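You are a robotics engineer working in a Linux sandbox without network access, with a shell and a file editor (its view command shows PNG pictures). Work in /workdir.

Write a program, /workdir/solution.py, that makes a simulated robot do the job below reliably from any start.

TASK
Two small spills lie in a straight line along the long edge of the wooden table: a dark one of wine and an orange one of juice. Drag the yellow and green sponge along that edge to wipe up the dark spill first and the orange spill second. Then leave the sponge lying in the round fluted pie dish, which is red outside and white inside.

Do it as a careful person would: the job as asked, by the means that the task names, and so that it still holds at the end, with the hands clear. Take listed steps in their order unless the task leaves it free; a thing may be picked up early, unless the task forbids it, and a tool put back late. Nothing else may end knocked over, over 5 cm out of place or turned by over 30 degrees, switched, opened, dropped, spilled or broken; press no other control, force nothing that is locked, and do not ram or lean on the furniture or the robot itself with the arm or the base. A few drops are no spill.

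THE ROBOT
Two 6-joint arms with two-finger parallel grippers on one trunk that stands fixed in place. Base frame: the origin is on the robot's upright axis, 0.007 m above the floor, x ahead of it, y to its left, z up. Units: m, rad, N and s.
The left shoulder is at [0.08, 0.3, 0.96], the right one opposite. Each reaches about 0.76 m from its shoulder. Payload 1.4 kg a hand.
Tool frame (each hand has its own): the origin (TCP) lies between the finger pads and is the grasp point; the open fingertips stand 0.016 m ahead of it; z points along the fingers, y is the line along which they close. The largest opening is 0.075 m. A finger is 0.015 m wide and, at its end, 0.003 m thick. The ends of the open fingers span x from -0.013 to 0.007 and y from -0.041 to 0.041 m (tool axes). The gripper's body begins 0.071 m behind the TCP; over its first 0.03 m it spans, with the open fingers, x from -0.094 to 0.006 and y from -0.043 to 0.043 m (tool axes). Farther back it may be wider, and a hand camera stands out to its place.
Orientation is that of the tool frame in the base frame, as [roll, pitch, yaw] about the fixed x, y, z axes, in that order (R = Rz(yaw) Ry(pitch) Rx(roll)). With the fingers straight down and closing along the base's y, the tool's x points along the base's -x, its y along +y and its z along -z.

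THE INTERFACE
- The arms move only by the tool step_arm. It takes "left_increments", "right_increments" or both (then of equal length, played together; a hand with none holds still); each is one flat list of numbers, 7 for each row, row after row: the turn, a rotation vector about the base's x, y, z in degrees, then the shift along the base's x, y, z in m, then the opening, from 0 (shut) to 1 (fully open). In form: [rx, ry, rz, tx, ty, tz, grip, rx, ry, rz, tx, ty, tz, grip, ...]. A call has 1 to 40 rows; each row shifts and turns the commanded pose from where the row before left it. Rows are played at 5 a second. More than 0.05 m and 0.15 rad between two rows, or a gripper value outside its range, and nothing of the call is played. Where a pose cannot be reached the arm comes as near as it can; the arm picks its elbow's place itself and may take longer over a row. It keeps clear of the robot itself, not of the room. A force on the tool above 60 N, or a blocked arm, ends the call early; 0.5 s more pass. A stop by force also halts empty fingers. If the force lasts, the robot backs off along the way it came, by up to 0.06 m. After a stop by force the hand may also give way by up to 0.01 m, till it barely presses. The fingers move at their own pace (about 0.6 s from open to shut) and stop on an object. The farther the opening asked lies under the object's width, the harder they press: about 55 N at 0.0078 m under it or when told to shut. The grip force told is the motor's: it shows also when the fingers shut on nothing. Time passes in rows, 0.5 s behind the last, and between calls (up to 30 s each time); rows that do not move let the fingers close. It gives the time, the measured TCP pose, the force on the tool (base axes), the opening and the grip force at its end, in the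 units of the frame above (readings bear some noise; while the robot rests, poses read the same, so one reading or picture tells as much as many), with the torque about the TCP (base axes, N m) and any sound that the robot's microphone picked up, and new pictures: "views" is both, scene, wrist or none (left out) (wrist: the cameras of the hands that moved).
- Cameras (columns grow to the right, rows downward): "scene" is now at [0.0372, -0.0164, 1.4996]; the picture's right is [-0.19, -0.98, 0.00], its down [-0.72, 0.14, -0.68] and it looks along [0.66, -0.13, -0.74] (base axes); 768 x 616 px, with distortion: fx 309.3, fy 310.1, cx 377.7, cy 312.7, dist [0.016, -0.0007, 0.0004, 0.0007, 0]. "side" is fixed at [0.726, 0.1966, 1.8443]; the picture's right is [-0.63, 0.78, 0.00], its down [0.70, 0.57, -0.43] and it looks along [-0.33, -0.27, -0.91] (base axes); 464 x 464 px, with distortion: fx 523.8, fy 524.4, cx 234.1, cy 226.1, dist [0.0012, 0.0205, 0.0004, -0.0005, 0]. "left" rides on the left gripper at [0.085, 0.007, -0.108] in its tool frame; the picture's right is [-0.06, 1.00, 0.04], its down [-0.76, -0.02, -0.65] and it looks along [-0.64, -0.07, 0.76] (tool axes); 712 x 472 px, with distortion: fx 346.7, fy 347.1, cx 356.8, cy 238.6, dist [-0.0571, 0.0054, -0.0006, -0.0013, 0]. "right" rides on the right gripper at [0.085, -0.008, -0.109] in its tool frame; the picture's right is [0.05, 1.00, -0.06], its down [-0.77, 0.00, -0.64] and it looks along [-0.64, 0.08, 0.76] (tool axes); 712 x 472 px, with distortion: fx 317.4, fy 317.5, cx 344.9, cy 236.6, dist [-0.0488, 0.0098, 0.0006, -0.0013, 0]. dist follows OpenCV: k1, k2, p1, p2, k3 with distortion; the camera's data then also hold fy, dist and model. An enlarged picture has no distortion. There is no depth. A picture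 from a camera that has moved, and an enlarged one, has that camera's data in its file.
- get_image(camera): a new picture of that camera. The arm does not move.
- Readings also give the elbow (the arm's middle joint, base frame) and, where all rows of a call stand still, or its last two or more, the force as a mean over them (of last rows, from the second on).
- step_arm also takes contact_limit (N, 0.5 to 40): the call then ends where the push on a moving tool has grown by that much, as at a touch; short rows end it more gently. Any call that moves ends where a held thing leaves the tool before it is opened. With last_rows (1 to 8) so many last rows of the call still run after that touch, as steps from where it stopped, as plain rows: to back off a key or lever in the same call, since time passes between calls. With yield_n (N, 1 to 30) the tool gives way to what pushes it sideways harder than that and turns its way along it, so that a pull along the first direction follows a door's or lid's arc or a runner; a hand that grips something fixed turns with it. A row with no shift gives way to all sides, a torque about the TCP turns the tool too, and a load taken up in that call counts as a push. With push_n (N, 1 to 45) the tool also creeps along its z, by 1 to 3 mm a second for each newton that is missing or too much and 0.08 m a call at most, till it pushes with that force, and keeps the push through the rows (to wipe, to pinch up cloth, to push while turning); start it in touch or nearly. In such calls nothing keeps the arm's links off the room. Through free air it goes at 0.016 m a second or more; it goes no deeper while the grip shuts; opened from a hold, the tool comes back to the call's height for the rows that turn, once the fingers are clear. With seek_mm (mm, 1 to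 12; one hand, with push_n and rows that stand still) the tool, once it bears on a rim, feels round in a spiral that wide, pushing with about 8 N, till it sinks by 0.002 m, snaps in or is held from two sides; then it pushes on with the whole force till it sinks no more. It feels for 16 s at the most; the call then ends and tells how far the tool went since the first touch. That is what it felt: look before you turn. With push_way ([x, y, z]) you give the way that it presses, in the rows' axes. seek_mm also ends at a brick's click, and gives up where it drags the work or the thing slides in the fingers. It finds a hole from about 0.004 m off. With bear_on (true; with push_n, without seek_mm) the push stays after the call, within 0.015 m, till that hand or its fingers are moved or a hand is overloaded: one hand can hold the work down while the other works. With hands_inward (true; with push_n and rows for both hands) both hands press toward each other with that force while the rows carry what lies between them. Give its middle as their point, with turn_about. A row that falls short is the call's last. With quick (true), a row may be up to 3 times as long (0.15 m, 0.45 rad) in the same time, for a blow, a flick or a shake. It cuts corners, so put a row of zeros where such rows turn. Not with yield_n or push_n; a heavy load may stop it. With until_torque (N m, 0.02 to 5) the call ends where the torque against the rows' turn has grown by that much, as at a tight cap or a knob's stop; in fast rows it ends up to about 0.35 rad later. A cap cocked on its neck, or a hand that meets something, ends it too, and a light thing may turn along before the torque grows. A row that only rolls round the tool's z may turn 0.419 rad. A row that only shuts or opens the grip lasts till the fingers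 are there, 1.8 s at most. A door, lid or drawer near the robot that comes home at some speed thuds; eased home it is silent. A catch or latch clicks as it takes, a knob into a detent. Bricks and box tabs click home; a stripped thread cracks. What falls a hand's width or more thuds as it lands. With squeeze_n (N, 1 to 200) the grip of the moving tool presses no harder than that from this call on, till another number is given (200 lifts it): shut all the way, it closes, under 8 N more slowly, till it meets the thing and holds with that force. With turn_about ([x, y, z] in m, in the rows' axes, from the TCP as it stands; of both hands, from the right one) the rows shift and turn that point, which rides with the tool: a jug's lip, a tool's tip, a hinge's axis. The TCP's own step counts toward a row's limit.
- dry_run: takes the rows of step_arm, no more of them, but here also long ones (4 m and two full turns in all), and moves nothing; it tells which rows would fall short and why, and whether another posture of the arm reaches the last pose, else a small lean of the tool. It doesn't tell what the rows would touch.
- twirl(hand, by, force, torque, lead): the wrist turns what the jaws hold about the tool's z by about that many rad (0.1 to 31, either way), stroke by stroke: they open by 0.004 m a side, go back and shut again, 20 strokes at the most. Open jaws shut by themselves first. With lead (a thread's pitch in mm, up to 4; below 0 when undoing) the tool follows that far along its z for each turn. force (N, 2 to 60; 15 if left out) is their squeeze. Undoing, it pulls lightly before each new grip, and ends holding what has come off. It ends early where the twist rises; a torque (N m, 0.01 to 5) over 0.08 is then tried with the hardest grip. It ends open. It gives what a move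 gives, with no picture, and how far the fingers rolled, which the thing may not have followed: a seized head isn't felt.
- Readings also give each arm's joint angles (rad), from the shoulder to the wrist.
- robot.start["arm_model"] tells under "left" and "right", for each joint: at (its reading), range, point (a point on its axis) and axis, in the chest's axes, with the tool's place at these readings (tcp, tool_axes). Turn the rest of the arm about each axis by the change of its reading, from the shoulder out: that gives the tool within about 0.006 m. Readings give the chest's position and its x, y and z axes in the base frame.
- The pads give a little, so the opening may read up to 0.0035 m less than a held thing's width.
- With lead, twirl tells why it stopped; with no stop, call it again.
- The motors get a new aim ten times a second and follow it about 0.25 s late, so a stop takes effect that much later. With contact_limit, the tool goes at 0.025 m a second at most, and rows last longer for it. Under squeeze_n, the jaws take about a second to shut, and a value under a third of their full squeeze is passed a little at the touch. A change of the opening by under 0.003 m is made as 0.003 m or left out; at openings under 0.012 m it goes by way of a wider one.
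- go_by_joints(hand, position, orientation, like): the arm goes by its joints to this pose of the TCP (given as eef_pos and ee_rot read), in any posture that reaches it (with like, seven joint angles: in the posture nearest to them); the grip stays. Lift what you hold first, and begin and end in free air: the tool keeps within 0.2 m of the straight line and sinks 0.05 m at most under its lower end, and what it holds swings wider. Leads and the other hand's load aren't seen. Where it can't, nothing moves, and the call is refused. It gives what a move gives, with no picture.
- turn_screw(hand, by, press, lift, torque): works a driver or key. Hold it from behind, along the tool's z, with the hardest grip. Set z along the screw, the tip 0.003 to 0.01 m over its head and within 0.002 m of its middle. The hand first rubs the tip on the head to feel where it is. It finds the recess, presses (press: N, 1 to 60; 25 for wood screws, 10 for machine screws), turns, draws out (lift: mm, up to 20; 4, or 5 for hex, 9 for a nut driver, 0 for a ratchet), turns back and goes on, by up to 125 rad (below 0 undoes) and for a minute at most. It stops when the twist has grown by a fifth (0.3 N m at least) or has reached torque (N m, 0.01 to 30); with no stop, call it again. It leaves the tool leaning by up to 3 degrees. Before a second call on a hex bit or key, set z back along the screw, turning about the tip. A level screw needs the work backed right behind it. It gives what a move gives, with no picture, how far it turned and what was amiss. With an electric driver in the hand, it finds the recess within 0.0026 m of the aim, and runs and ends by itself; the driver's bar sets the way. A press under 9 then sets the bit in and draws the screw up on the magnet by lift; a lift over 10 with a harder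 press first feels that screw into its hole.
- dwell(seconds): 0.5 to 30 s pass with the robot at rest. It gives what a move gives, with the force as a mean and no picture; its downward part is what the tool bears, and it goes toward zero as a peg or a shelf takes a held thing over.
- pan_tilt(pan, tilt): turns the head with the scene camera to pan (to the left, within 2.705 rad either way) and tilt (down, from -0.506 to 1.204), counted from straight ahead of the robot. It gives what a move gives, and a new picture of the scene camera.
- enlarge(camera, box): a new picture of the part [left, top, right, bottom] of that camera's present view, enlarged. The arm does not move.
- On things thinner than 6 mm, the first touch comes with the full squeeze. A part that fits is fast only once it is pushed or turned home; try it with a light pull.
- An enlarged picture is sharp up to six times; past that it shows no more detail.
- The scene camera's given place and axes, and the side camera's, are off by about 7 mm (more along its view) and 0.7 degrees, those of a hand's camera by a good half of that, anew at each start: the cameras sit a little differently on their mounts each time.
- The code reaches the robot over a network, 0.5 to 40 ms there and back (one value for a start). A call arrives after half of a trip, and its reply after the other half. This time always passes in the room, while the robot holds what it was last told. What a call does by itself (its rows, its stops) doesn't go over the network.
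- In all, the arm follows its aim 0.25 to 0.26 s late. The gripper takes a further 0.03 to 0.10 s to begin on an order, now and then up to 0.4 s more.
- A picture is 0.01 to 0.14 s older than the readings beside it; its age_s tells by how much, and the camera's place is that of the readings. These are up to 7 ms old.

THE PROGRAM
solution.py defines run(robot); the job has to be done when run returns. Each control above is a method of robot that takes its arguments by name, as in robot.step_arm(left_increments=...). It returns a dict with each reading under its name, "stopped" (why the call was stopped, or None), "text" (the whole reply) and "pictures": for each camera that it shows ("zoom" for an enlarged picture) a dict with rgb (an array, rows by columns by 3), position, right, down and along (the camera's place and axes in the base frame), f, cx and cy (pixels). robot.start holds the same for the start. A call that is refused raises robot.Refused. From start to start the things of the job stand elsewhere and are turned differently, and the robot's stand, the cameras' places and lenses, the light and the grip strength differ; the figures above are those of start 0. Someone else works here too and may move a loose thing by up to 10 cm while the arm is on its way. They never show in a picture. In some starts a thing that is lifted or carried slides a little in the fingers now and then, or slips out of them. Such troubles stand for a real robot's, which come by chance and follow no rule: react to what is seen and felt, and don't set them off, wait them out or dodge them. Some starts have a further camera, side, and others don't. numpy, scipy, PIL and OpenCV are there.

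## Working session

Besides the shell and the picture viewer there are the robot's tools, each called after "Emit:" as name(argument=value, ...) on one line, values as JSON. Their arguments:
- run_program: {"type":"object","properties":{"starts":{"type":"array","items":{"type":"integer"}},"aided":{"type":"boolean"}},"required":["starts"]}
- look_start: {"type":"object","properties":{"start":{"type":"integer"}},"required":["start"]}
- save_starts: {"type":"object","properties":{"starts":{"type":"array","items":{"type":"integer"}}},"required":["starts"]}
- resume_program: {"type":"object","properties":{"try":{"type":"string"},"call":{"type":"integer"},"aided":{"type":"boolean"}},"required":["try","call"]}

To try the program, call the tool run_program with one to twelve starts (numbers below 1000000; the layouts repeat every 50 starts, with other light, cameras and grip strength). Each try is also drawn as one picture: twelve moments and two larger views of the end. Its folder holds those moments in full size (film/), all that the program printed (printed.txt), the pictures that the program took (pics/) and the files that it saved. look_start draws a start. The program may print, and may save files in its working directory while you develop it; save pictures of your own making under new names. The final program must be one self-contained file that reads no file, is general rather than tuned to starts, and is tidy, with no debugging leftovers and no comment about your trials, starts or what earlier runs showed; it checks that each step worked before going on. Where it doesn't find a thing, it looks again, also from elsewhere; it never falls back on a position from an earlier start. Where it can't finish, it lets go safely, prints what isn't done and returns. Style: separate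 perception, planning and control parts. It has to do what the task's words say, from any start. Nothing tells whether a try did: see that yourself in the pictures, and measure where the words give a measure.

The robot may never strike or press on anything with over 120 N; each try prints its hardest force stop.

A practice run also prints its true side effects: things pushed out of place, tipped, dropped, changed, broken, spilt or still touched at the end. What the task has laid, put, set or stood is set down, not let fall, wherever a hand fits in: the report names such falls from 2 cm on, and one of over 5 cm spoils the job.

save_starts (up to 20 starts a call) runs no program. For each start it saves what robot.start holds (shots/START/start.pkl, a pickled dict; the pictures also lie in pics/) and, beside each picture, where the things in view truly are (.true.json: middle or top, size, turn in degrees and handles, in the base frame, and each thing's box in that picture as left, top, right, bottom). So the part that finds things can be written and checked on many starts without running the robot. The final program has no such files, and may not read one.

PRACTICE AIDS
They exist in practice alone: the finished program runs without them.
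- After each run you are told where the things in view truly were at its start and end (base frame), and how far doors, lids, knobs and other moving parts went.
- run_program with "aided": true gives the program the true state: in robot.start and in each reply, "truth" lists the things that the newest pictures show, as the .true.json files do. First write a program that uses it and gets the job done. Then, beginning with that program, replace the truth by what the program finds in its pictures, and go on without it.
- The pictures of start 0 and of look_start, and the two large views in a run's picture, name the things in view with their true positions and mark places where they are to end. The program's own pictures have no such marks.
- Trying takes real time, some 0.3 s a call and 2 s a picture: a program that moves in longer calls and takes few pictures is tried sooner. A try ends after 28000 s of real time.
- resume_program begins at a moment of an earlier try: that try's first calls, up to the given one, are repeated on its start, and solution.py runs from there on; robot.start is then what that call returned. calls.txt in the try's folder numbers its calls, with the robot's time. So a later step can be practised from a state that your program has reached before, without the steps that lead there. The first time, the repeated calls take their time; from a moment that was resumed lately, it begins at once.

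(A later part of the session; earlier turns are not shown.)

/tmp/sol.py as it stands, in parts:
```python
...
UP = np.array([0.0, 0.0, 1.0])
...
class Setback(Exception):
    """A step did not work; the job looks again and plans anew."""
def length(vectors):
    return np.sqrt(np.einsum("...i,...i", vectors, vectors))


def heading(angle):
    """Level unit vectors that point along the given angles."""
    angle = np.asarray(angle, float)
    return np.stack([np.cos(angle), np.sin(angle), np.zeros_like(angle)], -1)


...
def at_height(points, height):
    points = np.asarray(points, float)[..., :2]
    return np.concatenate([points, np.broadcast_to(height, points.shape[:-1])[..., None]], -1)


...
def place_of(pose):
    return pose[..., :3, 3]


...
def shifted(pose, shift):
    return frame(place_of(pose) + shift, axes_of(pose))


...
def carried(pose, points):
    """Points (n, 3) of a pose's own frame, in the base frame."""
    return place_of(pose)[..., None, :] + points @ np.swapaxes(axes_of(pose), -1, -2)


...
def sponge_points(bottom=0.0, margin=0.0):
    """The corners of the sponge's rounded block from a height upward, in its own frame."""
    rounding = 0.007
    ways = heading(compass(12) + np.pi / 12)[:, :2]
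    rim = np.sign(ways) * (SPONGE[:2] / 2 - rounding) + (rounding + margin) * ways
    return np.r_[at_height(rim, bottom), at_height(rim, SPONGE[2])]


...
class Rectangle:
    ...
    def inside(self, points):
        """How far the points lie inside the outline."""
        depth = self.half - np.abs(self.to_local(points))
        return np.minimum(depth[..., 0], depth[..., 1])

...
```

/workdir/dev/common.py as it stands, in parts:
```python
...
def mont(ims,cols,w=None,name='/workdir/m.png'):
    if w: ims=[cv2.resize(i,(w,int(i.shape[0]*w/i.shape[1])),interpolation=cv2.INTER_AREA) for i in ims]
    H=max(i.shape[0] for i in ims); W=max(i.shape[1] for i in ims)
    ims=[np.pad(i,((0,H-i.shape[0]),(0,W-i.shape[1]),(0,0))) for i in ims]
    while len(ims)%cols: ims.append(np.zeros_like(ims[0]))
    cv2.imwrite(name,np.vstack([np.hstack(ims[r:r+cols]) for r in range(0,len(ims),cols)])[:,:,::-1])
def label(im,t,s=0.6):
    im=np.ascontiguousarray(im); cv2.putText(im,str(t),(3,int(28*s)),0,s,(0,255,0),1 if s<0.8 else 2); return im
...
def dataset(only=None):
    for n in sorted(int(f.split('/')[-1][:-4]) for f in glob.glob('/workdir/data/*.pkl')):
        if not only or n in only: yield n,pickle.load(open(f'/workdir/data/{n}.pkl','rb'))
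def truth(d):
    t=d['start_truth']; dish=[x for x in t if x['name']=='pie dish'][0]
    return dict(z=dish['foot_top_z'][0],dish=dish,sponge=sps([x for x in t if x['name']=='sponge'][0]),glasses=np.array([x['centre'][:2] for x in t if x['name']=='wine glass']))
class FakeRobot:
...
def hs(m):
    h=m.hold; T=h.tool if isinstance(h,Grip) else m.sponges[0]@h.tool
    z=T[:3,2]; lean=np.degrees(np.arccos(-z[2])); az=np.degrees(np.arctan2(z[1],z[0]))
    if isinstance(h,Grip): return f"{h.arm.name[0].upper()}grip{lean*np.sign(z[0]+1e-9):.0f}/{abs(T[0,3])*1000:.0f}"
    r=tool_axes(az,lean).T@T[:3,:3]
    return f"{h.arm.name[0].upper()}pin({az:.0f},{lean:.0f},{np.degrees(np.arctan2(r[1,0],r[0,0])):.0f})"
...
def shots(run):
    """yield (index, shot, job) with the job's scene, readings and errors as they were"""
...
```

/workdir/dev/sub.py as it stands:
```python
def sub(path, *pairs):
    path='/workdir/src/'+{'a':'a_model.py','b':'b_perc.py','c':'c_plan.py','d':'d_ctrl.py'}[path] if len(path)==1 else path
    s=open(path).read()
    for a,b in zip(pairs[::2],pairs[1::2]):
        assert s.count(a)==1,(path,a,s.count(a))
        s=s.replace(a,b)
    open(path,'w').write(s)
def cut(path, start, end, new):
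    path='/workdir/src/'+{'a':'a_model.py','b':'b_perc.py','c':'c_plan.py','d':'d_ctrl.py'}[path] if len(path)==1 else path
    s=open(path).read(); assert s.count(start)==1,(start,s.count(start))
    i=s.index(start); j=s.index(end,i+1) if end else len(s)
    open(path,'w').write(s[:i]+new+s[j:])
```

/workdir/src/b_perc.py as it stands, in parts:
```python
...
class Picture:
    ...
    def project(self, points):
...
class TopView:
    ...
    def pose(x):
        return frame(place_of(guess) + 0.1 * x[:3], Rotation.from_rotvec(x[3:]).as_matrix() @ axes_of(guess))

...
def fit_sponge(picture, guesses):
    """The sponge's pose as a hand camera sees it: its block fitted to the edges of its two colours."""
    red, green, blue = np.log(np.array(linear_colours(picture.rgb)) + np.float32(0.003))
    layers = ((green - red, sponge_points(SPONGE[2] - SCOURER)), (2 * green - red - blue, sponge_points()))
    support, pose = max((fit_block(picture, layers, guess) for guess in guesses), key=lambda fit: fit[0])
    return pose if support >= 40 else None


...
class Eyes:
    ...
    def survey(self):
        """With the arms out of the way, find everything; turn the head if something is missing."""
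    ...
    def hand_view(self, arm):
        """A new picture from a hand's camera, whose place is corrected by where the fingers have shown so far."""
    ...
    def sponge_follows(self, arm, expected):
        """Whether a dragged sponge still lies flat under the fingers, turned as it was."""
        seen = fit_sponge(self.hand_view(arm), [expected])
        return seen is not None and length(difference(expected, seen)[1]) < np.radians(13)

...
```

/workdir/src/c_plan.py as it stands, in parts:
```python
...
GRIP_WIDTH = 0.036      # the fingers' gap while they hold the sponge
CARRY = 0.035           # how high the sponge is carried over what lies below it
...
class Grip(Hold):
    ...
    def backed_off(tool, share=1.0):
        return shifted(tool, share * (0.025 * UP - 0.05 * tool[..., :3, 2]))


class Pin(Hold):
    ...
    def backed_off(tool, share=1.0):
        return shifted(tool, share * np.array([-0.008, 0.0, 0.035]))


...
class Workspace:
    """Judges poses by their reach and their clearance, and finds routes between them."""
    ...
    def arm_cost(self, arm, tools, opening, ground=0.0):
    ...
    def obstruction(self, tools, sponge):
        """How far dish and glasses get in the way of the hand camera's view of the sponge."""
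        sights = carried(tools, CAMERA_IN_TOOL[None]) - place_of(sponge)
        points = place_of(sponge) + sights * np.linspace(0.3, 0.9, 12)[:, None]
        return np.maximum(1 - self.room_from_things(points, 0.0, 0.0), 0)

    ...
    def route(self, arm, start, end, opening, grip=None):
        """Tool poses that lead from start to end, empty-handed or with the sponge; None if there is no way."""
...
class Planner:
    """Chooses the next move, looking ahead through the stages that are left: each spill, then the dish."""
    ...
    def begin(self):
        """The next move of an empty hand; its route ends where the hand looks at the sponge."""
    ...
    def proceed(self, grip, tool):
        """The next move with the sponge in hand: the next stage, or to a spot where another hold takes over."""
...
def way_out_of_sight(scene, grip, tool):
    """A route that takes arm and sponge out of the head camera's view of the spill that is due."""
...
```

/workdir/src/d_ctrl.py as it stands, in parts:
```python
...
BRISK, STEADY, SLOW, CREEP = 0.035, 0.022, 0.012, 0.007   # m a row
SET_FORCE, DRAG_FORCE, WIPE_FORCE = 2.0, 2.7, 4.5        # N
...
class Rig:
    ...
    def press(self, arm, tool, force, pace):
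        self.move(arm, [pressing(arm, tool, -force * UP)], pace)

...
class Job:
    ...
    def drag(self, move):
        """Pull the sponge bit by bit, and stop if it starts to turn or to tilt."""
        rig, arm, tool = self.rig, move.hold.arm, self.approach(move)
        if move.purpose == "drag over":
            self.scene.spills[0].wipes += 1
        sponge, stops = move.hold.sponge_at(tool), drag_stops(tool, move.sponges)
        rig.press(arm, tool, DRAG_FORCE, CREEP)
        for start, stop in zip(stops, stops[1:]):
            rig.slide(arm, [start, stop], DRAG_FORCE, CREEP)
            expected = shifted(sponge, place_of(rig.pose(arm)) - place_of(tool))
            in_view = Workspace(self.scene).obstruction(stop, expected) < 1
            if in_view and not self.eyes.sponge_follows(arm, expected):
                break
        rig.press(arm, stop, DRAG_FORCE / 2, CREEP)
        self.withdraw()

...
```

View /workdir/runs/040_start124/film.png

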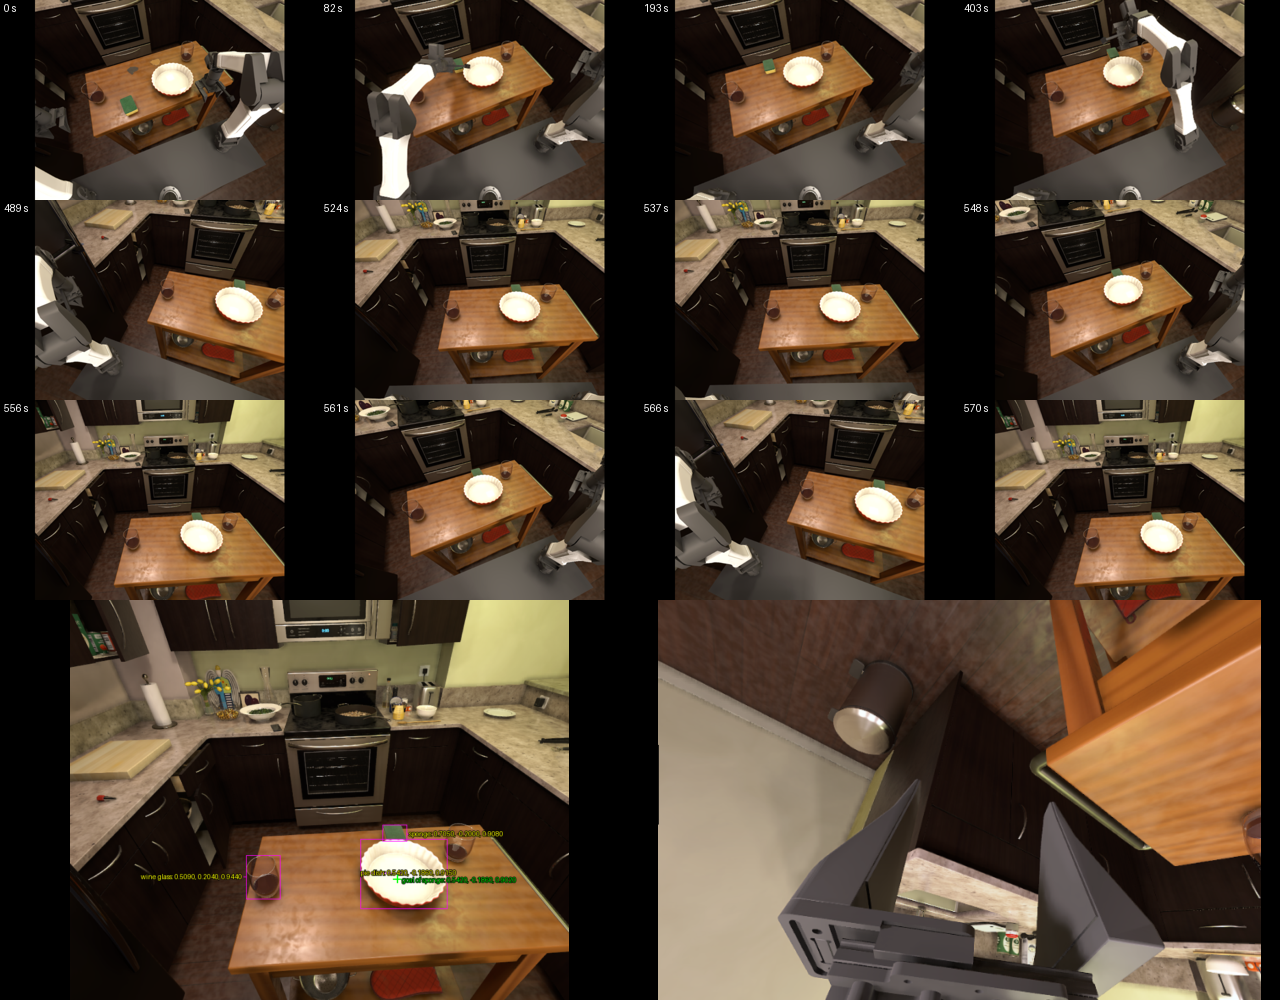

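```bash
cd /workdir && cut -c1-250 runs/040_start124/log.txt | head -42; grep -E "scene|spill|wiped" runs/040_start124/log.txt | cut -c1-220 | sed -n 12,60p; ls runs/040_start124/pics | grep zoom.png | head -30 | tr '\n' ' '
```

```text
  pic0 get_image left truth [0.399, 0.057, 0.908] 7 top 0.924 NEW pie dish [0.468, -0.215, 0.915] NEW wine glass [0.509, 0.204, 0.944] NEW wine glass [0.627, -0.379, 0.944] 
    t=3.3 left at [0.203 0.505 1.058] err [ 0. -0. -2.] rot [-0.4  0.8 -0.4] F [1.1, 0.8, 0.2] w 0.075 0.1
  pic1 get_image right truth [0.399, 0.057, 0.908] 7 top 0.924 
    t=7.2 right at [ 0.201 -0.502  1.057] err [-3.  2. -3.] rot [0.7 1.2 0.3] F [0.8, 0.2, -0.8] w 0.075 0.0
  pic2 get_image scene truth [0.399, 0.057, 0.908] 7 top 0.924 
  pic3 enlarge scene truth [0.399, 0.057, 0.908] 7 top 0.924 
  scene sponge (0.390,0.051,0.900,8) dish [ 0.464 -0.215] 0.117 glasses [0.494 0.194] [ 0.62  -0.374] wine [ 0.642 -0.02 ] wet [0. 0.] [36. 32.] juice [ 0.661 -0.174] wet [0. 0.] [33. 27.]
take Rgrip42/0 (0.390,0.051,0.900,8) via (0.203,-0.505,1.060,125) (0.203,-0.505,1.060,125) (0.328,-0.044,0.996,13)
    t=17.6 right at [ 0.327 -0.046  0.996] err [-0. -2. -0.] rot [-0.1  0.2 -0.4] F [0.9, -0.1, 0.9] w 0.075 0.0
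  pic4 enlarge scene truth [0.399, 0.057, 0.908] 7 top 0.924 NEW pie dish [0.542, -0.186, 0.915] 
  scene sponge (0.390,0.051,0.900,8) dish [ 0.464 -0.215] 0.117 glasses [0.494 0.194] [ 0.625 -0.377] wine [ 0.642 -0.02 ] wet [0. 0.] [36. 32.] juice [ 0.661 -0.174] wet [0. 0.] [33. 27.]
  pic5 get_image right truth [0.399, 0.057, 0.908] 7 top 0.924 
  measured (0.396,0.053,0.903,10) expected (0.390,0.051,0.900,8) error so far [0. 0. 0.]
    t=20.0 right at [0.357 0.043 0.989] err [ 0. -2.  2.] rot [ 0.4 -0.2  0.2] F [-2.9, -5.2, -2.4] w 0.075 0.0
    t=21.5 right at [0.367 0.05  0.97 ] err [-1.  1.  6.] rot [ 0.7 -0.6 -0.1] F [-0.6, 1.4, 2.0] w 0.075 0.0
    t=22.5 right at [0.367 0.048 0.965] err [-1.  0.  4.] rot [ 0.4 -0.4 -0.2] F [-0.2, 0.4, 1.9] w 0.075 0.0
  pic6 get_image right truth [0.399, 0.057, 0.908] 7 top 0.924 
  measured (0.395,0.053,0.890,7) expected (0.390,0.051,0.900,8) error so far [0.007 0.002 0.003]
    t=24.3 right at [0.374 0.048 0.952] err [-2. -1.  3.] rot [-0.2  0.   0.6] F [-2.6, -2.2, 0.2] w 0.075 0.0
    t=25.3 right at [0.374 0.048 0.951] err [-3. -2.  1.] rot [-0.4  0.2  0.7] F [-1.7, -5.4, -1.1] w 0.075 0.2
  pic7 get_image right truth [0.399, 0.057, 0.908] 7 top 0.924 
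  measured (0.390,0.052,0.899,7) expected (0.390,0.051,0.900,8) error so far [ 0.012  0.004 -0.006]
    t=26.5 right at [0.378 0.05  0.948] err [-3. -2.  1.] rot [-0.3  0.3  0.3] F [-3.5, -3.7, -1.5] w 0.075 0.0
    t=27.6 right at [0.384 0.052 0.941] err [-1. -1.  5.] rot [ 0.3 -0.1 -0.1] F [-1.4, -0.9, 0.4] w 0.075 0.1
    t=28.6 right at [0.385 0.052 0.94 ] err [0. 1. 6.] rot [ 0.6 -0.3 -0.1] F [0.3, 0.4, 1.4] w 0.075 0.1
    t=29.5 right at [0.384 0.051 0.935] err [0. 0. 3.] rot [ 0.2 -0.1 -0.1] F [0.4, 1.8, 1.5] w 0.075 0.1
    t=30.7 right at [0.39  0.052 0.93 ] err [1. 1. 8.] rot [ 0.7 -0.6 -0.4] F [0.0, 0.3, 1.3] w 0.075 0.0
    t=31.6 right at [0.39  0.051 0.926] err [1. 0. 7.] rot [ 0.6 -0.5 -0.3] F [-0.1, 0.5, 1.9] w 0.075 0.0
    t=33.0 right at [0.391 0.052 0.927] err [2. 1. 8.] rot [ 0.9 -0.8 -0.2] F [-0.2, 0.5, 2.1] w 0.0376 7.6
    t=34.3 right at [0.389 0.049 0.951] err [-0. -2. -9.] rot [-0.7  0.5 -0.2] F [-0.4, -0.8, -2.0] w 0.0374 7.5
set aside Rgrip42/0 (0.523,-0.003,0.900,0) via (0.390,0.051,0.960,7) (0.390,0.051,0.960,7) (0.523,-0.003,0.960,0)
    t=41.3 right at [ 0.522 -0.004  0.964] err [-0. -1.  4.] rot [ 0.2 -0.5 -0. ] F [-10.0, -8.7, -3.6] w 0.0374 6.2
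    t=43.2 right at [ 0.522 -0.003  0.928] err [ 6.  3. 19.] rot [ 1.5 -2.6 -0.2] F [-1.3, -0.4, 3.1] w 0.0375 6.9
    t=45.0 right at [ 0.522 -0.003  0.927] err [ 6.  3. 18.] rot [ 1.5 -2.5 -0.2] F [-1.6, -1.6, 2.0] w 0.075 0.1
    t=47.5 right at [ 0.485 -0.005  0.988] err [  1.  -2. -10.] rot [-0.3  1.   0.3] F [-0.1, -1.1, -2.6] w 0.075 0.0
  pic8 get_image right truth [0.532, 0.003, 0.908] 0 top 0.924 
    t=52.2 right at [ 0.193 -0.507  1.067] err [ 1.  1. -1.] rot [-0.5 -0.4 -0.5] F [-1.8, 4.5, -5.5] w 0.075 0.1
  pic9 enlarge scene truth [0.532, 0.003, 0.908] 0 top 0.924 
  spill visible True wine [ 0.642 -0.02 ] wet [0. 0.] [36. 32.] juice [ 0.661 -0.174] wet [0. 0.] [33. 27.]
  scene sponge (0.520,0.001,0.900,1) dish [ 0.535 -0.185] 0.116 glasses [0.494 0.194] [ 0.62  -0.374] wine [ 0.642 -0.02 ] wet [0. 0.] [36. 32.] juice [ 0.661 -0.174] wet [0. 0.] [33. 27.]
drag Lpin(-15,54,-88) (0.520,0.001,0.900,1) (0.584,-0.026,0.900,1) (0.647,-0.052,0.900,1) via (0.203,0.505,1.060,55) (0.273,0.474,1.055,57) (0.396,0.055,1.010,59)
    t=62.4 left at [0.396 0.055 1.015] err [0. 0. 5.] rot [-0.1 -0.5 -0.1] F [0.1, 1.0, 2.6] w 0.075 0.0
  spill visible True wine [ 0.642 -0.02 ] wet [0. 0.] [36. 32.] juice [ 0.661 -0.174] wet [0. 0.] [33. 27.]
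  scene sponge (0.657,-0.059,0.900,0) dish [ 0.535 -0.185] 0.116 glasses [0.494 0.194] [ 0.62  -0.374] wine [ 0.642 -0.02 ] wet [0. 0.] [36. 32.] juice [ 0.661 -0.174] wet [0. 0.] [33. 27.]
  pic19 enlarge scene truth [0.668, -0.06, 0.908] 179 top 0.924 
  scene sponge (0.657,-0.059,0.900,0) dish [ 0.535 -0.185] 0.116 glasses [0.467 0.183] [ 0.62  -0.374] [0.494 0.194] wine [ 0.642 -0.02 ] wet [0. 0.] [36. 32.] juice [ 0.661 -0.174] wet [0. 0.] [33. 27.]
  pic26 enlarge scene truth [0.66, 0.046, 0.908] 174 top 0.924 
The wine is wiped up.
  spill visible True juice [ 0.661 -0.174] wet [0. 0.] [33. 27.]
  scene sponge (0.644,0.044,0.900,174) dish [ 0.535 -0.185] 0.116 glasses [0.494 0.194] [ 0.62  -0.374] juice [ 0.661 -0.174] wet [0. 0.] [33. 27.]
  pic27 enlarge scene truth [0.66, 0.046, 0.908] 174 top 0.924 
  scene sponge (0.644,0.044,0.900,174) dish [ 0.535 -0.185] 0.116 glasses [0.494 0.194] [ 0.62  -0.374] juice [ 0.661 -0.174] wet [0. 0.] [33. 27.]
  pic31 enlarge scene truth [0.68, 0.021, 0.908] 176 top 0.924 
  spill visible True juice [ 0.661 -0.174] wet [0. 0.] [33. 27.]
  scene sponge (0.664,0.021,0.900,178) dish [ 0.535 -0.185] 0.116 glasses [0.494 0.194] [ 0.62  -0.374] juice [ 0.661 -0.174] wet [0. 0.] [33. 27.]
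  pic32 enlarge scene truth [0.68, 0.021, 0.908] 176 top 0.924 
  scene sponge (0.664,0.021,0.900,178) dish [ 0.535 -0.185] 0.116 glasses [0.494 0.196] [ 0.62  -0.374] juice [ 0.661 -0.174] wet [0. 0.] [33. 27.]
  pic36 enlarge scene truth [0.682, -0.005, 0.908] 178 top 0.924 
  spill visible True juice [ 0.661 -0.174] wet [0. 0.] [33. 27.]
  scene sponge (0.667,-0.005,0.900,179) dish [ 0.535 -0.185] 0.116 glasses [0.494 0.194] [ 0.62  -0.374] juice [ 0.661 -0.174] wet [0. 0.] [33. 27.]
  pic37 enlarge scene truth [0.682, -0.005, 0.908] 178 top 0.924 
  scene sponge (0.667,-0.005,0.900,179) dish [ 0.535 -0.185] 0.116 glasses [0.494 0.196] [ 0.62  -0.374] juice [ 0.661 -0.174] wet [0. 0.] [33. 27.]
  pic41 enlarge scene truth [0.668, -0.021, 0.908] 179 top 0.924 
  spill visible True juice [ 0.661 -0.174] wet [0. 0.] [33. 27.]
  scene sponge (0.655,-0.021,0.900,180) dish [ 0.535 -0.185] 0.116 glasses [0.494 0.194] [ 0.62  -0.374] juice [ 0.661 -0.174] wet [0. 0.] [33. 27.]
  pic42 enlarge scene truth [0.668, -0.021, 0.908] 179 top 0.924 
  scene sponge (0.655,-0.021,0.900,180) dish [ 0.535 -0.185] 0.116 glasses [0.494 0.194] [ 0.62  -0.374] juice [ 0.661 -0.174] wet [0. 0.] [33. 27.]
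  pic49 enlarge scene truth [0.704, -0.137, 0.908] 2 top 0.924 
  spill visible True juice [ 0.661 -0.174] wet [0. 0.] [33. 27.]
  scene sponge (0.694,-0.135,0.900,3) dish [ 0.535 -0.185] 0.116 glasses [0.494 0.194] [ 0.62  -0.374] juice [ 0.661 -0.174] wet [0. 0.] [33. 27.]
  pic50 enlarge scene truth [0.704, -0.137, 0.908] 2 top 0.924 
  scene sponge (0.694,-0.135,0.900,3) dish [ 0.535 -0.185] 0.116 glasses [0.494 0.194] [ 0.62  -0.374] juice [ 0.661 -0.174] wet [0. 0.] [33. 27.]
  pic54 enlarge scene truth [0.739, -0.152, 0.908] 2 top 0.924 
  spill visible True juice [ 0.661 -0.174] wet [0. 0.] [33. 27.]
  scene sponge (0.728,-0.150,0.900,3) dish [ 0.535 -0.185] 0.116 glasses [0.494 0.194] [ 0.62  -0.374] juice [ 0.661 -0.174] wet [0. 0.] [33. 27.]
  pic55 enlarge scene truth [0.739, -0.152, 0.908] 2 top 0.924 
  scene sponge (0.728,-0.150,0.900,3) dish [ 0.536 -0.184] 0.115 glasses [0.494 0.194] [ 0.62  -0.374] juice [ 0.661 -0.174] wet [0. 0.] [33. 27.]
  pic59 enlarge scene truth [0.736, -0.135, 0.908] 176 top 0.924 
  spill visible True juice [ 0.661 -0.174] wet [0. 0.] [33. 27.]
  scene sponge (0.724,-0.133,0.900,178) dish [ 0.535 -0.185] 0.116 glasses [0.494 0.194] [ 0.62  -0.374] juice [ 0.661 -0.174] wet [0. 0.] [33. 27.]
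  pic60 enlarge scene truth [0.736, -0.135, 0.908] 176 top 0.924 
  scene sponge (0.724,-0.133,0.900,178) dish [ 0.534 -0.182] 0.114 glasses [0.494 0.194] [ 0.62  -0.374] juice [ 0.661 -0.174] wet [0. 0.] [33. 27.]
  pic64 enlarge scene truth [0.712, -0.127, 0.908] 173 top 0.924 
  spill visible True juice [ 0.661 -0.174] wet [0. 0.] [33. 27.]
  scene sponge (0.701,-0.125,0.900,175) dish [ 0.535 -0.185] 0.116 glasses [0.494 0.194] [ 0.62  -0.374] juice [ 0.661 -0.174] wet [0. 0.] [33. 27.]
  pic65 enlarge scene truth [0.712, -0.127, 0.908] 173 top 0.924 
  scene sponge (0.701,-0.125,0.900,175) dish [ 0.535 -0.185] 0.116 glasses [0.494 0.194] [ 0.62  -0.374] juice [ 0.661 -0.174] wet [0. 0.] [33. 27.]
  pic69 enlarge scene truth [0.737, -0.159, 0.908] 177 top 0.924 
  spill visible True juice [ 0.661 -0.174] wet [0. 0.] [33. 27.]
  scene sponge (0.728,-0.157,0.900,179) dish [ 0.535 -0.185] 0.116 glasses [0.494 0.194] [ 0.62  -0.374] juice [ 0.661 -0.174] wet [0. 0.] [33. 27.]
  pic70 enlarge scene truth [0.737, -0.159, 0.908] 177 top 0.924 
009_zoom.png 012_zoom.png 041_zoom.png 044_zoom.png 069_zoom.png 072_zoom.png 097_zoom.png 100_zoom.png 119_zoom.png 122_zoom.png 142_zoom.png 145_zoom.png 162_zoom.png 165_zoom.png 185_zoom.png 188_zoom.png 203_zoom.png 205_zoom.png 220_zoom.png 223_zoom.png 239_zoom.png 241_zoom.png 256_zoom.png 258_zoom.png 273_zoom.png 276_zoom.png 290_zoom.png 293_zoom.png 307_zoom.png 310_zoom.png 
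```

```bash
cd /workdir/dev && cat > g2.py <<'EOF'
from common import *
ims=[]
for a in sys.argv[1:]:
    run,ids=a.split(':'); ids=list(map(int,ids.split(',')))
    odds=None
    for i,s,J in shots('/workdir/runs/'+run):
        if i not in ids: continue
        arm=J.rig.arms['right' in s['pictures']]
        pic=J.eyes.hand_view(arm); e=s['dragged']; im=pic.rgb.copy(); im[pic.hidden>0]//=2
        cv2.polylines(im,[cv2.convexHull(pic.project(carried(e,sponge_points())).astype(np.int32))],True,(255,0,255),1)
        r=fit_sponge(pic,[e])
        if r is not None: cv2.polylines(im,[cv2.convexHull(pic.project(carried(r,sponge_points())).astype(np.int32))],True,(0,255,255),1)
        ims.append(label(im,f"{run} {i} obs {Workspace(J.scene).obstruction(J.rig.pose(arm),e):.2f}"))
mont(ims,3,600)
EOF
python g2.py 040_start130:37,45,53,61,72 040_start118:10,11,15,16 040_start177:7,8 040_start68:19
```

```text
(no output)
```

View /workdir/m.png

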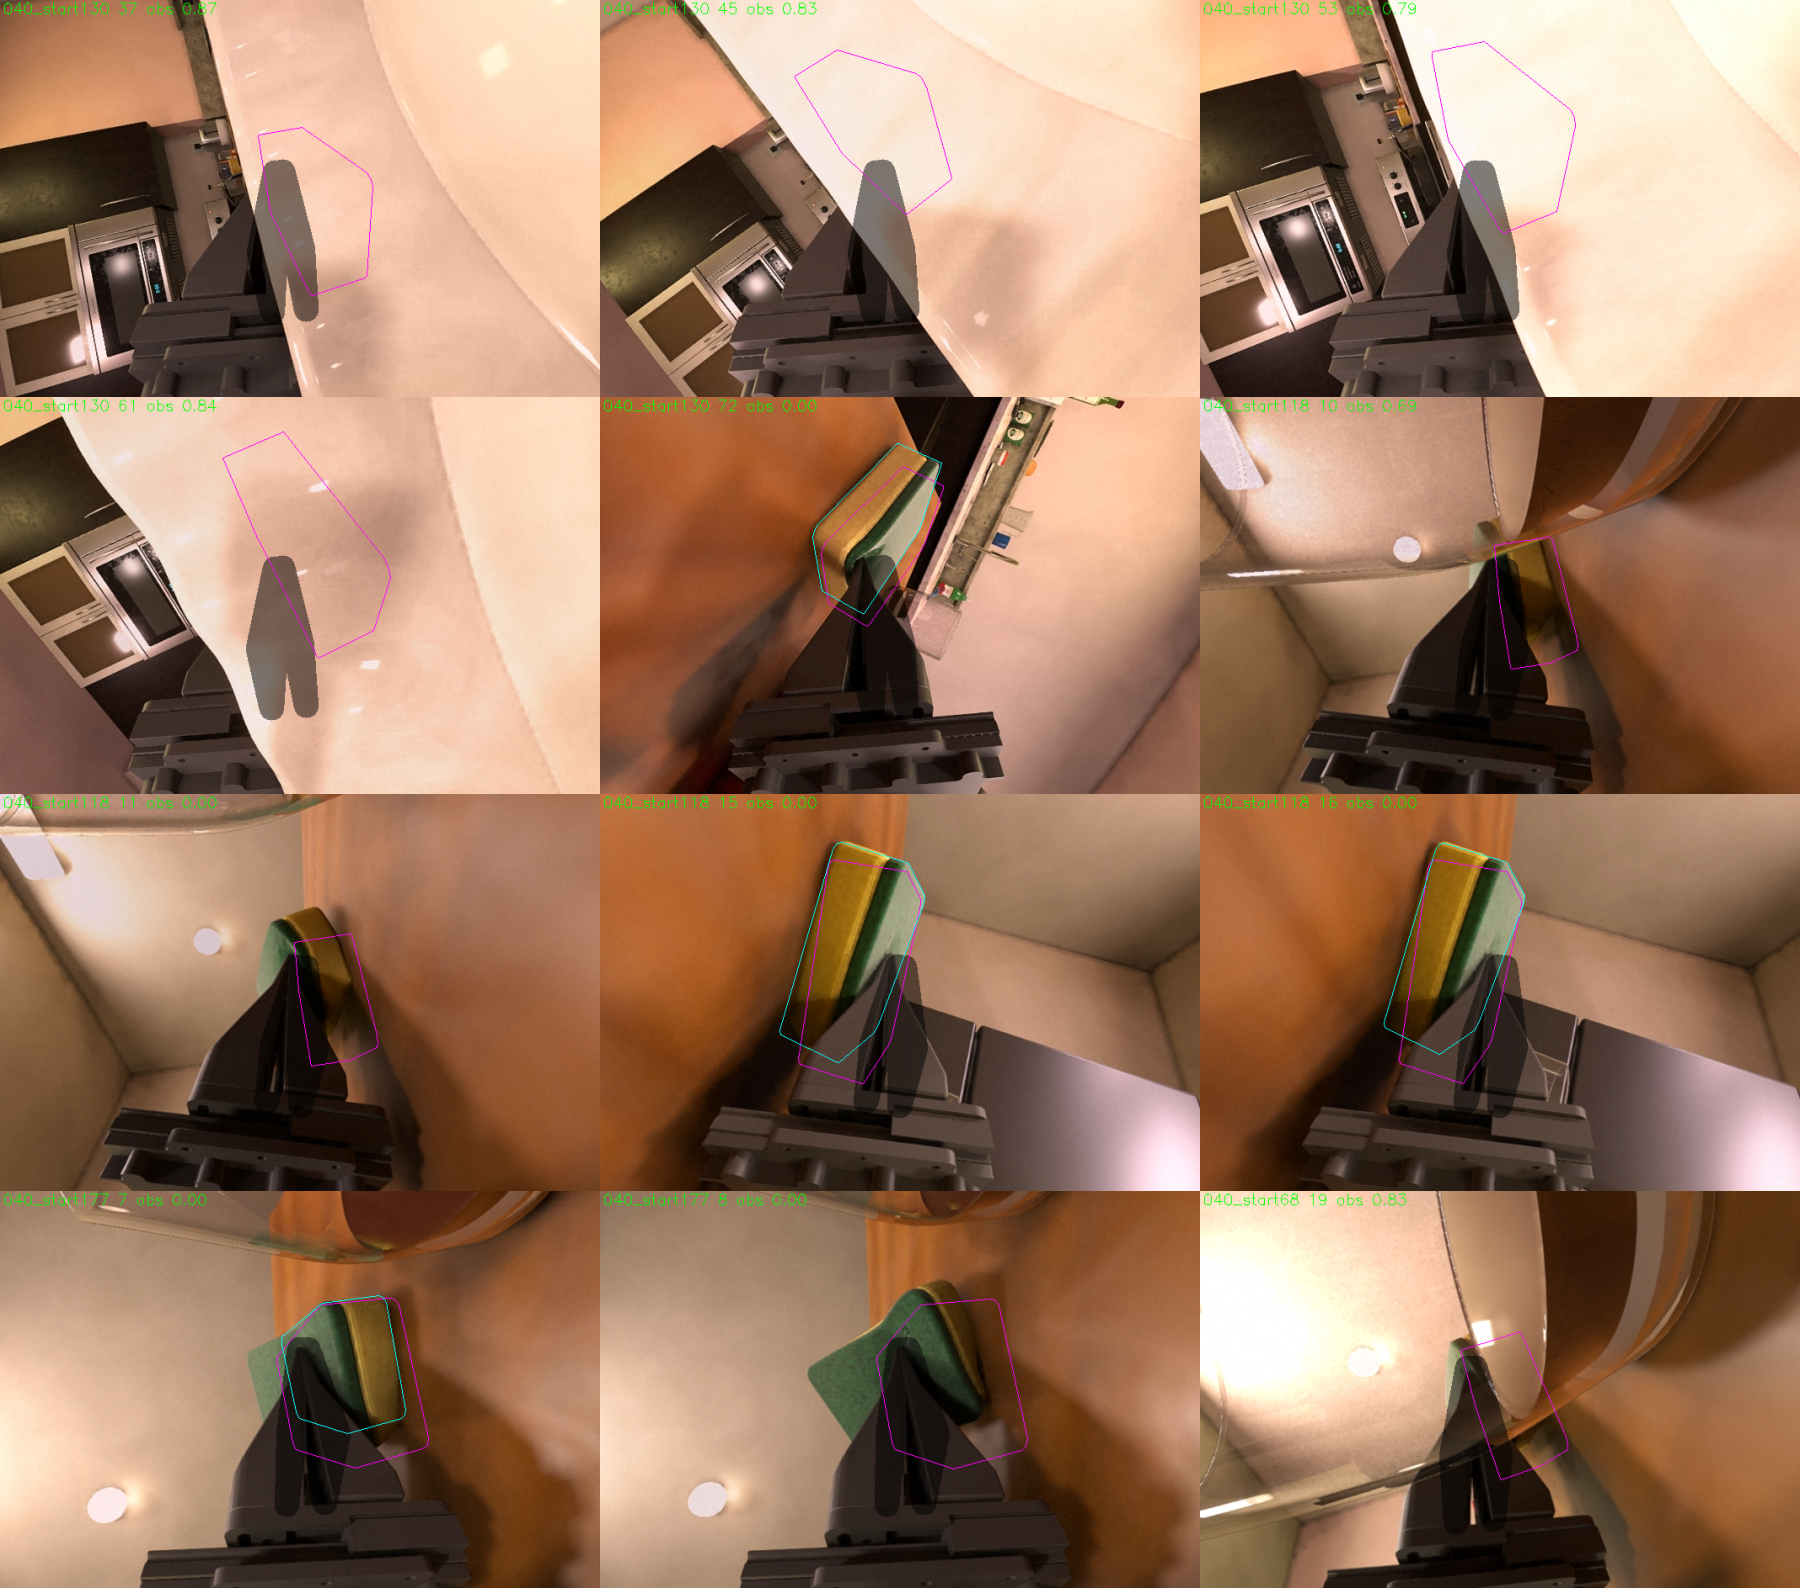

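```bash
cd /workdir/dev && python - <<'EOF'
from sub import *
sub('d', '''        rig.press(arm, tool, DRAG_FORCE, CREEP)
''', '''        opaque = Workspace(replace(self.scene, glasses=[]))
        rig.press(arm, tool, DRAG_FORCE, CREEP)
''', '''            in_view = Workspace(self.scene).obstruction(stop, expected) < 1
            if in_view and not self.eyes.sponge_follows(arm, expected):
''', '''            if opaque.obstruction(stop, expected) < 0.25 and not self.eyes.sponge_follows(arm, expected):
''')
EOF
cat p1.py; cat cache.py
```

```text
from common import *
for n,d in dataset([int(a) for a in sys.argv[1:]]):
    t=truth(d); J=Job(FakeRobot(d)); t0=time.time(); J.eyes.survey(); sc=J.scene
    for arm in J.rig.arms: arm.error+=at_height(t['sponge'][0],t['z'])-place_of(sc.sponge)
    o=f'{n} g{len(sc.glasses)} '; hold=None; k=0
    try:
      for k in range(16):
        P=Planner(sc,J.grips)
        m=P.begin() if hold is None else P.proceed(hold,tool)
        h=m.hold; c=P.space.arm_cost(h.arm,m.sponges@h.tool,GRIP_WIDTH if m.purpose=='wipe' else h.opening).max()
        if hold is None: sc.tried.append(m.sponges[0]@h.tool); h.arm.calibrated=True
        if m.purpose in('wipe','drag over'): sc.tried.clear()
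        if hold is None and P.space.route(h.arm,m.route[-1],h.backed_off(m.sponges[0]@h.tool),h.opening) is None: o+=' NOROUTE'
        if m.purpose=='take': hold=h; tool=shifted(m.sponges[0]@h.tool,CARRY*UP); o+=f'| {hs(m)} {c:.1f}'
        elif m.purpose.startswith('drag'):
            sc.sponge=m.sponges[-1]; o+=f'| {hs(m)} {m.purpose}{ps(sc.sponge)} {c:.1f} '
            if m.purpose=='drag over': sc.spills.pop(0)
        elif m.purpose=='wipe':
            tool=shifted(m.sponges[-1]@h.tool,CARRY*UP); sp=sc.spills[0]
            r=way_out_of_sight(sc,h,tool)
            o+=f" wipe(y{np.degrees(yaw_of(m.sponges[0])-sp.area.yaw)%180:.0f} {sp.area.to_local(place_of(m.sponges[0]))[0]:.2f}) {c:.1f}"; sc.spills.pop(0)
            if r is None: hold=None; sc.sponge=m.sponges[-1]; o+=' letgo '
            else: tool=r[-1]
        elif m.purpose=='set aside': hold=None; sc.sponge=m.sponges[0]; o+=f' aside{ps(sc.sponge)} {c:.1f} '
        else:
            s=m.sponges[-1]; o+=f' place off{length(place_of(s)[:2]-sc.dish.centre):.2f} tilt{np.degrees(np.arccos(s[2,2])):.0f} {c:.1f}'; break
    except Setback as e: o+=' !!! '+str(e)
    print(o.replace(',0.900',''),f'[{(time.time()-t0)/(k+1):.1f}s]',flush=True)
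from common import *
out={}
for n,d in dataset():
    t=truth(d); z=t['z']; P=postures(d['scene'])
    c=Camera(d['scene']['pictures']['scene']); T=find_table(c,robot_mask(c,P),z)
    c=Camera(d['table']['pictures']['zoom']); m=robot_mask(c,P); D=find_dish(c,m,T,z); S=find_sponge(c,m,T,z)
    out[n]=dict(pic=d['table']['pictures']['zoom'],m=m,T=(T.centre,T.yaw,T.half),D=(D.centre,D.radius),S=(S.centre,S.yaw),t=t)
pickle.dump(out,open('/workdir/dev/cache.pkl','wb'))
```

```bash
cd /workdir/dev && cat > p10.py <<'EOF'
from common import *
what=sys.argv[1]
for a in sys.argv[2:]:
  n,seed=map(int,a.split(':'))
  for n,d in dataset([n]):
    t=truth(d); J=Job(FakeRobot(d)); t0=time.time(); J.eyes.survey(); sc=J.scene
    for arm in J.rig.arms: arm.error+=at_height(t['sponge'][0],t['z'])-place_of(sc.sponge)
    R=np.random.default_rng(n*100+seed)
    things=[(sc.dish.centre,sc.dish.radius),(place_of(sc.sponge)[:2],0.055)]+[(g,0.04) for g in sc.glasses]
    k={'dish':0,'sponge':1,'glass':2+seed%len(sc.glasses)}[what]
    for _ in range(1000):
        v=heading(R.uniform(0,7))[:2]*R.uniform(0.05,0.1); c,r=things[k][0]+v,things[k][1]
        if sc.table.inside(c)>r-0.015 and all(length(c-cc)>r+rr+0.01 for j,(cc,rr) in enumerate(things) if j!=k) and all(length(c-s.area.centre)>r+(0.005 if k==0 else 0.03) for s in sc.spills): break
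    else: print(n,'no place'); continue
    things[k][0][:]=c
    gap=min(length(s.area.centre-sc.dish.centre)-sc.dish.radius-s.area.half[1] for s in sc.spills)
    o=f'{n}:{seed} {v} gap {gap:.3f} '; hold=None; k=0; worst=0
    try:
      for k in range(20):
        P=Planner(sc,J.grips)
        m=P.begin() if hold is None else P.proceed(hold,tool)
        h=m.hold
        if m.purpose=='nudge':
            sc.dish.centre=sc.dish.centre+place_of(m.sponges[-1]-m.sponges[1])[:2]; o+='| NUDGE '; continue
        c=P.space.arm_cost(h.arm,m.sponges@h.tool,GRIP_WIDTH if m.purpose=='wipe' else h.opening).max()
        if m.purpose=='measure': raise Setback('measure')
        worst=max(worst,c)
        if hold is None: sc.tried.append(m.sponges[0]@h.tool); h.arm.calibrated=True
        if m.purpose in('wipe','drag over'): sc.tried.clear()
        if hold is None and P.space.route(h.arm,m.route[-1],h.backed_off(m.sponges[0]@h.tool),h.opening) is None: o+=' NOROUTE'
        if m.purpose=='take': hold=h; tool=shifted(m.sponges[0]@h.tool,CARRY*UP); o+=f'| {hs(m)}'
        elif m.purpose.startswith('drag'):
            sc.sponge=m.sponges[-1]; o+=f'| {hs(m)} {m.purpose[5:]} '
            if m.purpose=='drag over': sc.spills.pop(0)
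        elif m.purpose=='wipe':
            tool=shifted(m.sponges[-1]@h.tool,CARRY*UP); sp=sc.spills[0]
            r=way_out_of_sight(sc,h,tool)
            o+=f" wipe"; sc.spills.pop(0)
            if r is None: hold=None; sc.sponge=m.sponges[-1]; o+=' letgo '
            else: tool=r[-1]
        elif m.purpose=='set aside': hold=None; sc.sponge=m.sponges[0]; o+=f' aside '
        else:
            o+=f' place'; break
      else: o+=' !!! WANDER'
    except Setback as e: o+=' !!! '+str(e)
    print(o,f'worst {worst:.1f}',flush=True)
EOF
export OMP_NUM_THREADS=1 OPENBLAS_NUM_THREADS=1
L="0 1 52 53 4 5 6 57 58 9 $(seq -s ' ' 10 39)"
for n in $L; do echo $n:0; done | timeout 3000 xargs -P 2 -n 4 python p10.py dish > /tmp/dish0.txt 2>&1; sort -n /tmp/dish0.txt | cut -c1-260
```

```text
0:0 [-0.016 -0.061] gap 0.042 | Rgrip42/0 wipe wipe place worst 2.9
1:0 [-0.023  0.047] gap 0.047 | Rgrip42/0 wipe aside | Lgrip42/0 wipe place worst 0.2
4:0 [0.014 0.079] gap 0.094 | Rpin(-15,62,70)  | Lgrip42/20 wipe wipe place worst 0.3
5:0 [-0.09  -0.012] gap -0.016 | Rgrip42/0 wipe aside | Lpin(-45,35,-88)  | Lpin(-15,35,88) over | Rgrip42/20 place worst 0.2
6:0 [0.004 0.05 ] gap 0.063 | Rpin(60,68,88) over | Rgrip42/20 wipe place worst 1.8
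9:0 [-0.061 -0.026] gap 0.001 | Lpin(-45,62,88)  | Lgrip42/0 wipe aside | Lpin(15,35,88) over | Lgrip35/20 place worst 0.6
10:0 [-0.05  -0.032] gap -0.021 | Rgrip42/0 wipe aside | Lpin(-45,35,-88)  | Lpin(15,35,88) over | Lgrip42/0 place worst 0.1
11:0 [0.007 0.077] gap 0.074 | Rpin(-0,54,88)  | Rgrip42/0 wipe wipe aside | Lgrip42/0 place worst 0.3
12:0 [ 0.004 -0.059] gap 0.078 | Lgrip42/0 aside | Rpin(45,54,88) over | Rpin(45,45,-70) over | Rgrip42/20 place worst 0.4
13:0 [-0.076  0.009] gap 0.006 | Lpin(-45,62,88)  | Lgrip42/20 wipe wipe place worst 0.3
14:0 [-0.081  0.059] gap 0.002 | Lgrip42/32 wipe wipe place worst 2.0
15:0 [-0.08  -0.003] gap 0.006 | Rpin(-15,62,88)  | Lpin(-30,62,88)  | Lgrip42/20 wipe wipe place worst 1.9
16:0 [-0.023  0.059] gap 0.046 | Lpin(-45,54,88)  | Lgrip42/32 wipe wipe place worst 0.2
17:0 [-0.052 -0.037] gap 0.004 | Rpin(-15,68,88)  | Rgrip42/0 wipe aside | Rgrip42/32 wipe place worst 4.4
18:0 [-0.063 -0.04 ] gap 0.029 | Rpin(-5,80,-76)  | Rgrip42/20 wipe aside | Lgrip42/0 !!! there is no way on with the sponge worst 7.7
19:0 [-0.069  0.014] gap 0.022 | Rpin(15,54,-88)  | Rgrip42/20 wipe wipe place worst 0.4
20:0 [-0.044 -0.03 ] gap -0.001 | Rgrip42/32 wipe wipe place worst 7.0
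21:0 [-0.023  0.075] gap 0.057 | Rgrip42/20 wipe aside | Lgrip42/0 wipe place worst 0.1
22:0 [ 0.009 -0.06 ] gap 0.053 | Lpin(-30,54,88)  | Rgrip42/0 wipe aside | Lgrip42/0 wipe place worst 0.3
23:0 [-0.04   0.056] gap 0.012 | Rgrip42/20 wipe wipe aside | Lgrip35/0 place worst 0.5
24:0 [0.079 0.001] gap -0.020 | Lgrip42/0 aside | Lpin(-15,54,-88)  | Rpin(45,45,-88) over | Lgrip42/20 aside | Rpin(-0,54,-88)  | Rpin(0,45,88)  | Rpin(-15,45,88) over | Rpin(30,45,-88)  | Rgrip25/0 place worst 4.7
25:0 [ 0.003 -0.071] gap 0.092 | Rgrip42/0 wipe wipe aside | Lgrip42/0 place worst 0.2
26:0 [-0.062 -0.062] gap -0.003 | Rpin(0,54,88)  | Rgrip42/0 wipe aside | Lpin(-15,35,88) over | Lgrip-30/0 aside | Lgrip42/0 place worst 2.0
27:0 [-0.019  0.091] gap 0.054 | Rpin(-45,68,-88)  | Rgrip35/20 wipe aside | Lgrip42/0 wipe place worst 4.1
28:0 [-0.062 -0.071] gap 0.014 | Rpin(-30,54,70)  | Rgrip42/20 wipe wipe place worst 1.0
29:0 [ 0.004 -0.062] gap 0.083 | Lpin(-45,68,88)  | Rgrip35/0 wipe aside | Lgrip42/0 wipe place worst 2.3
30:0 [-0.037 -0.087] gap 0.120 | Rgrip35/0 aside | Lgrip42/32 wipe aside | Lpin(-30,62,-88) over | Rgrip42/32 place worst 4.2
31:0 [-0.033 -0.089] gap 0.127 | Lgrip25/0 aside | Lgrip42/20 wipe aside | Lpin(-15,54,-88) over | Lpin(-15,54,-88)  | Lgrip42/20 place worst 0.5
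32:0 [ 0.057 -0.044] gap 0.085 | Rgrip42/0 wipe aside | Lgrip42/0 wipe place worst 0.2
33:0 [-0.05  0.04] gap 0.015 | Rgrip42/20 wipe aside | Lgrip42/20 wipe place worst 0.5
34:0 [-0.086  0.032] gap -0.019 | Rpin(0,54,-70)  | Rgrip42/0 wipe aside | Lpin(-15,54,88) over | Lgrip-15/0 aside | Lgrip42/0 place worst 1.0
35:0 [-0.012  0.052] gap 0.048 | Rpin(-15,54,-88)  | Lgrip42/20 wipe wipe place worst 0.3
36:0 [-0.056  0.036] gap 0.017 | Rpin(45,54,88)  | Lgrip42/20 wipe wipe place worst 0.8
37:0 [-0.074  0.046] gap -0.008 | Lgrip42/0 wipe aside | Lpin(-30,35,-88) over | Lgrip25/0 place worst 0.3
38:0 [0.015 0.052] gap 0.084 | Rgrip42/20 wipe wipe place worst 0.2
39:0 [-0.006 -0.092] gap 0.026 | Rpin(15,54,-88)  | Lgrip42/0 wipe letgo | Lgrip42/0 wipe place worst 0.1
52:0 [-0.024  0.055] gap 0.047 | Rpin(-15,45,-88)  | Lgrip42/20 wipe wipe place worst 0.0
53:0 [-0.003  0.056] gap 0.036 | Lgrip42/20 wipe wipe place worst 0.2
57:0 [-0.066  0.043] gap 0.006 | Rpin(15,54,88)  | Rgrip42/20 wipe aside | Lgrip42/20 wipe place worst 1.4
58:0 [-0.054 -0.019] gap 0.002 | Rpin(-15,54,-88)  | Rgrip42/0 wipe aside | Lgrip42/32 wipe place worst 1.4
```

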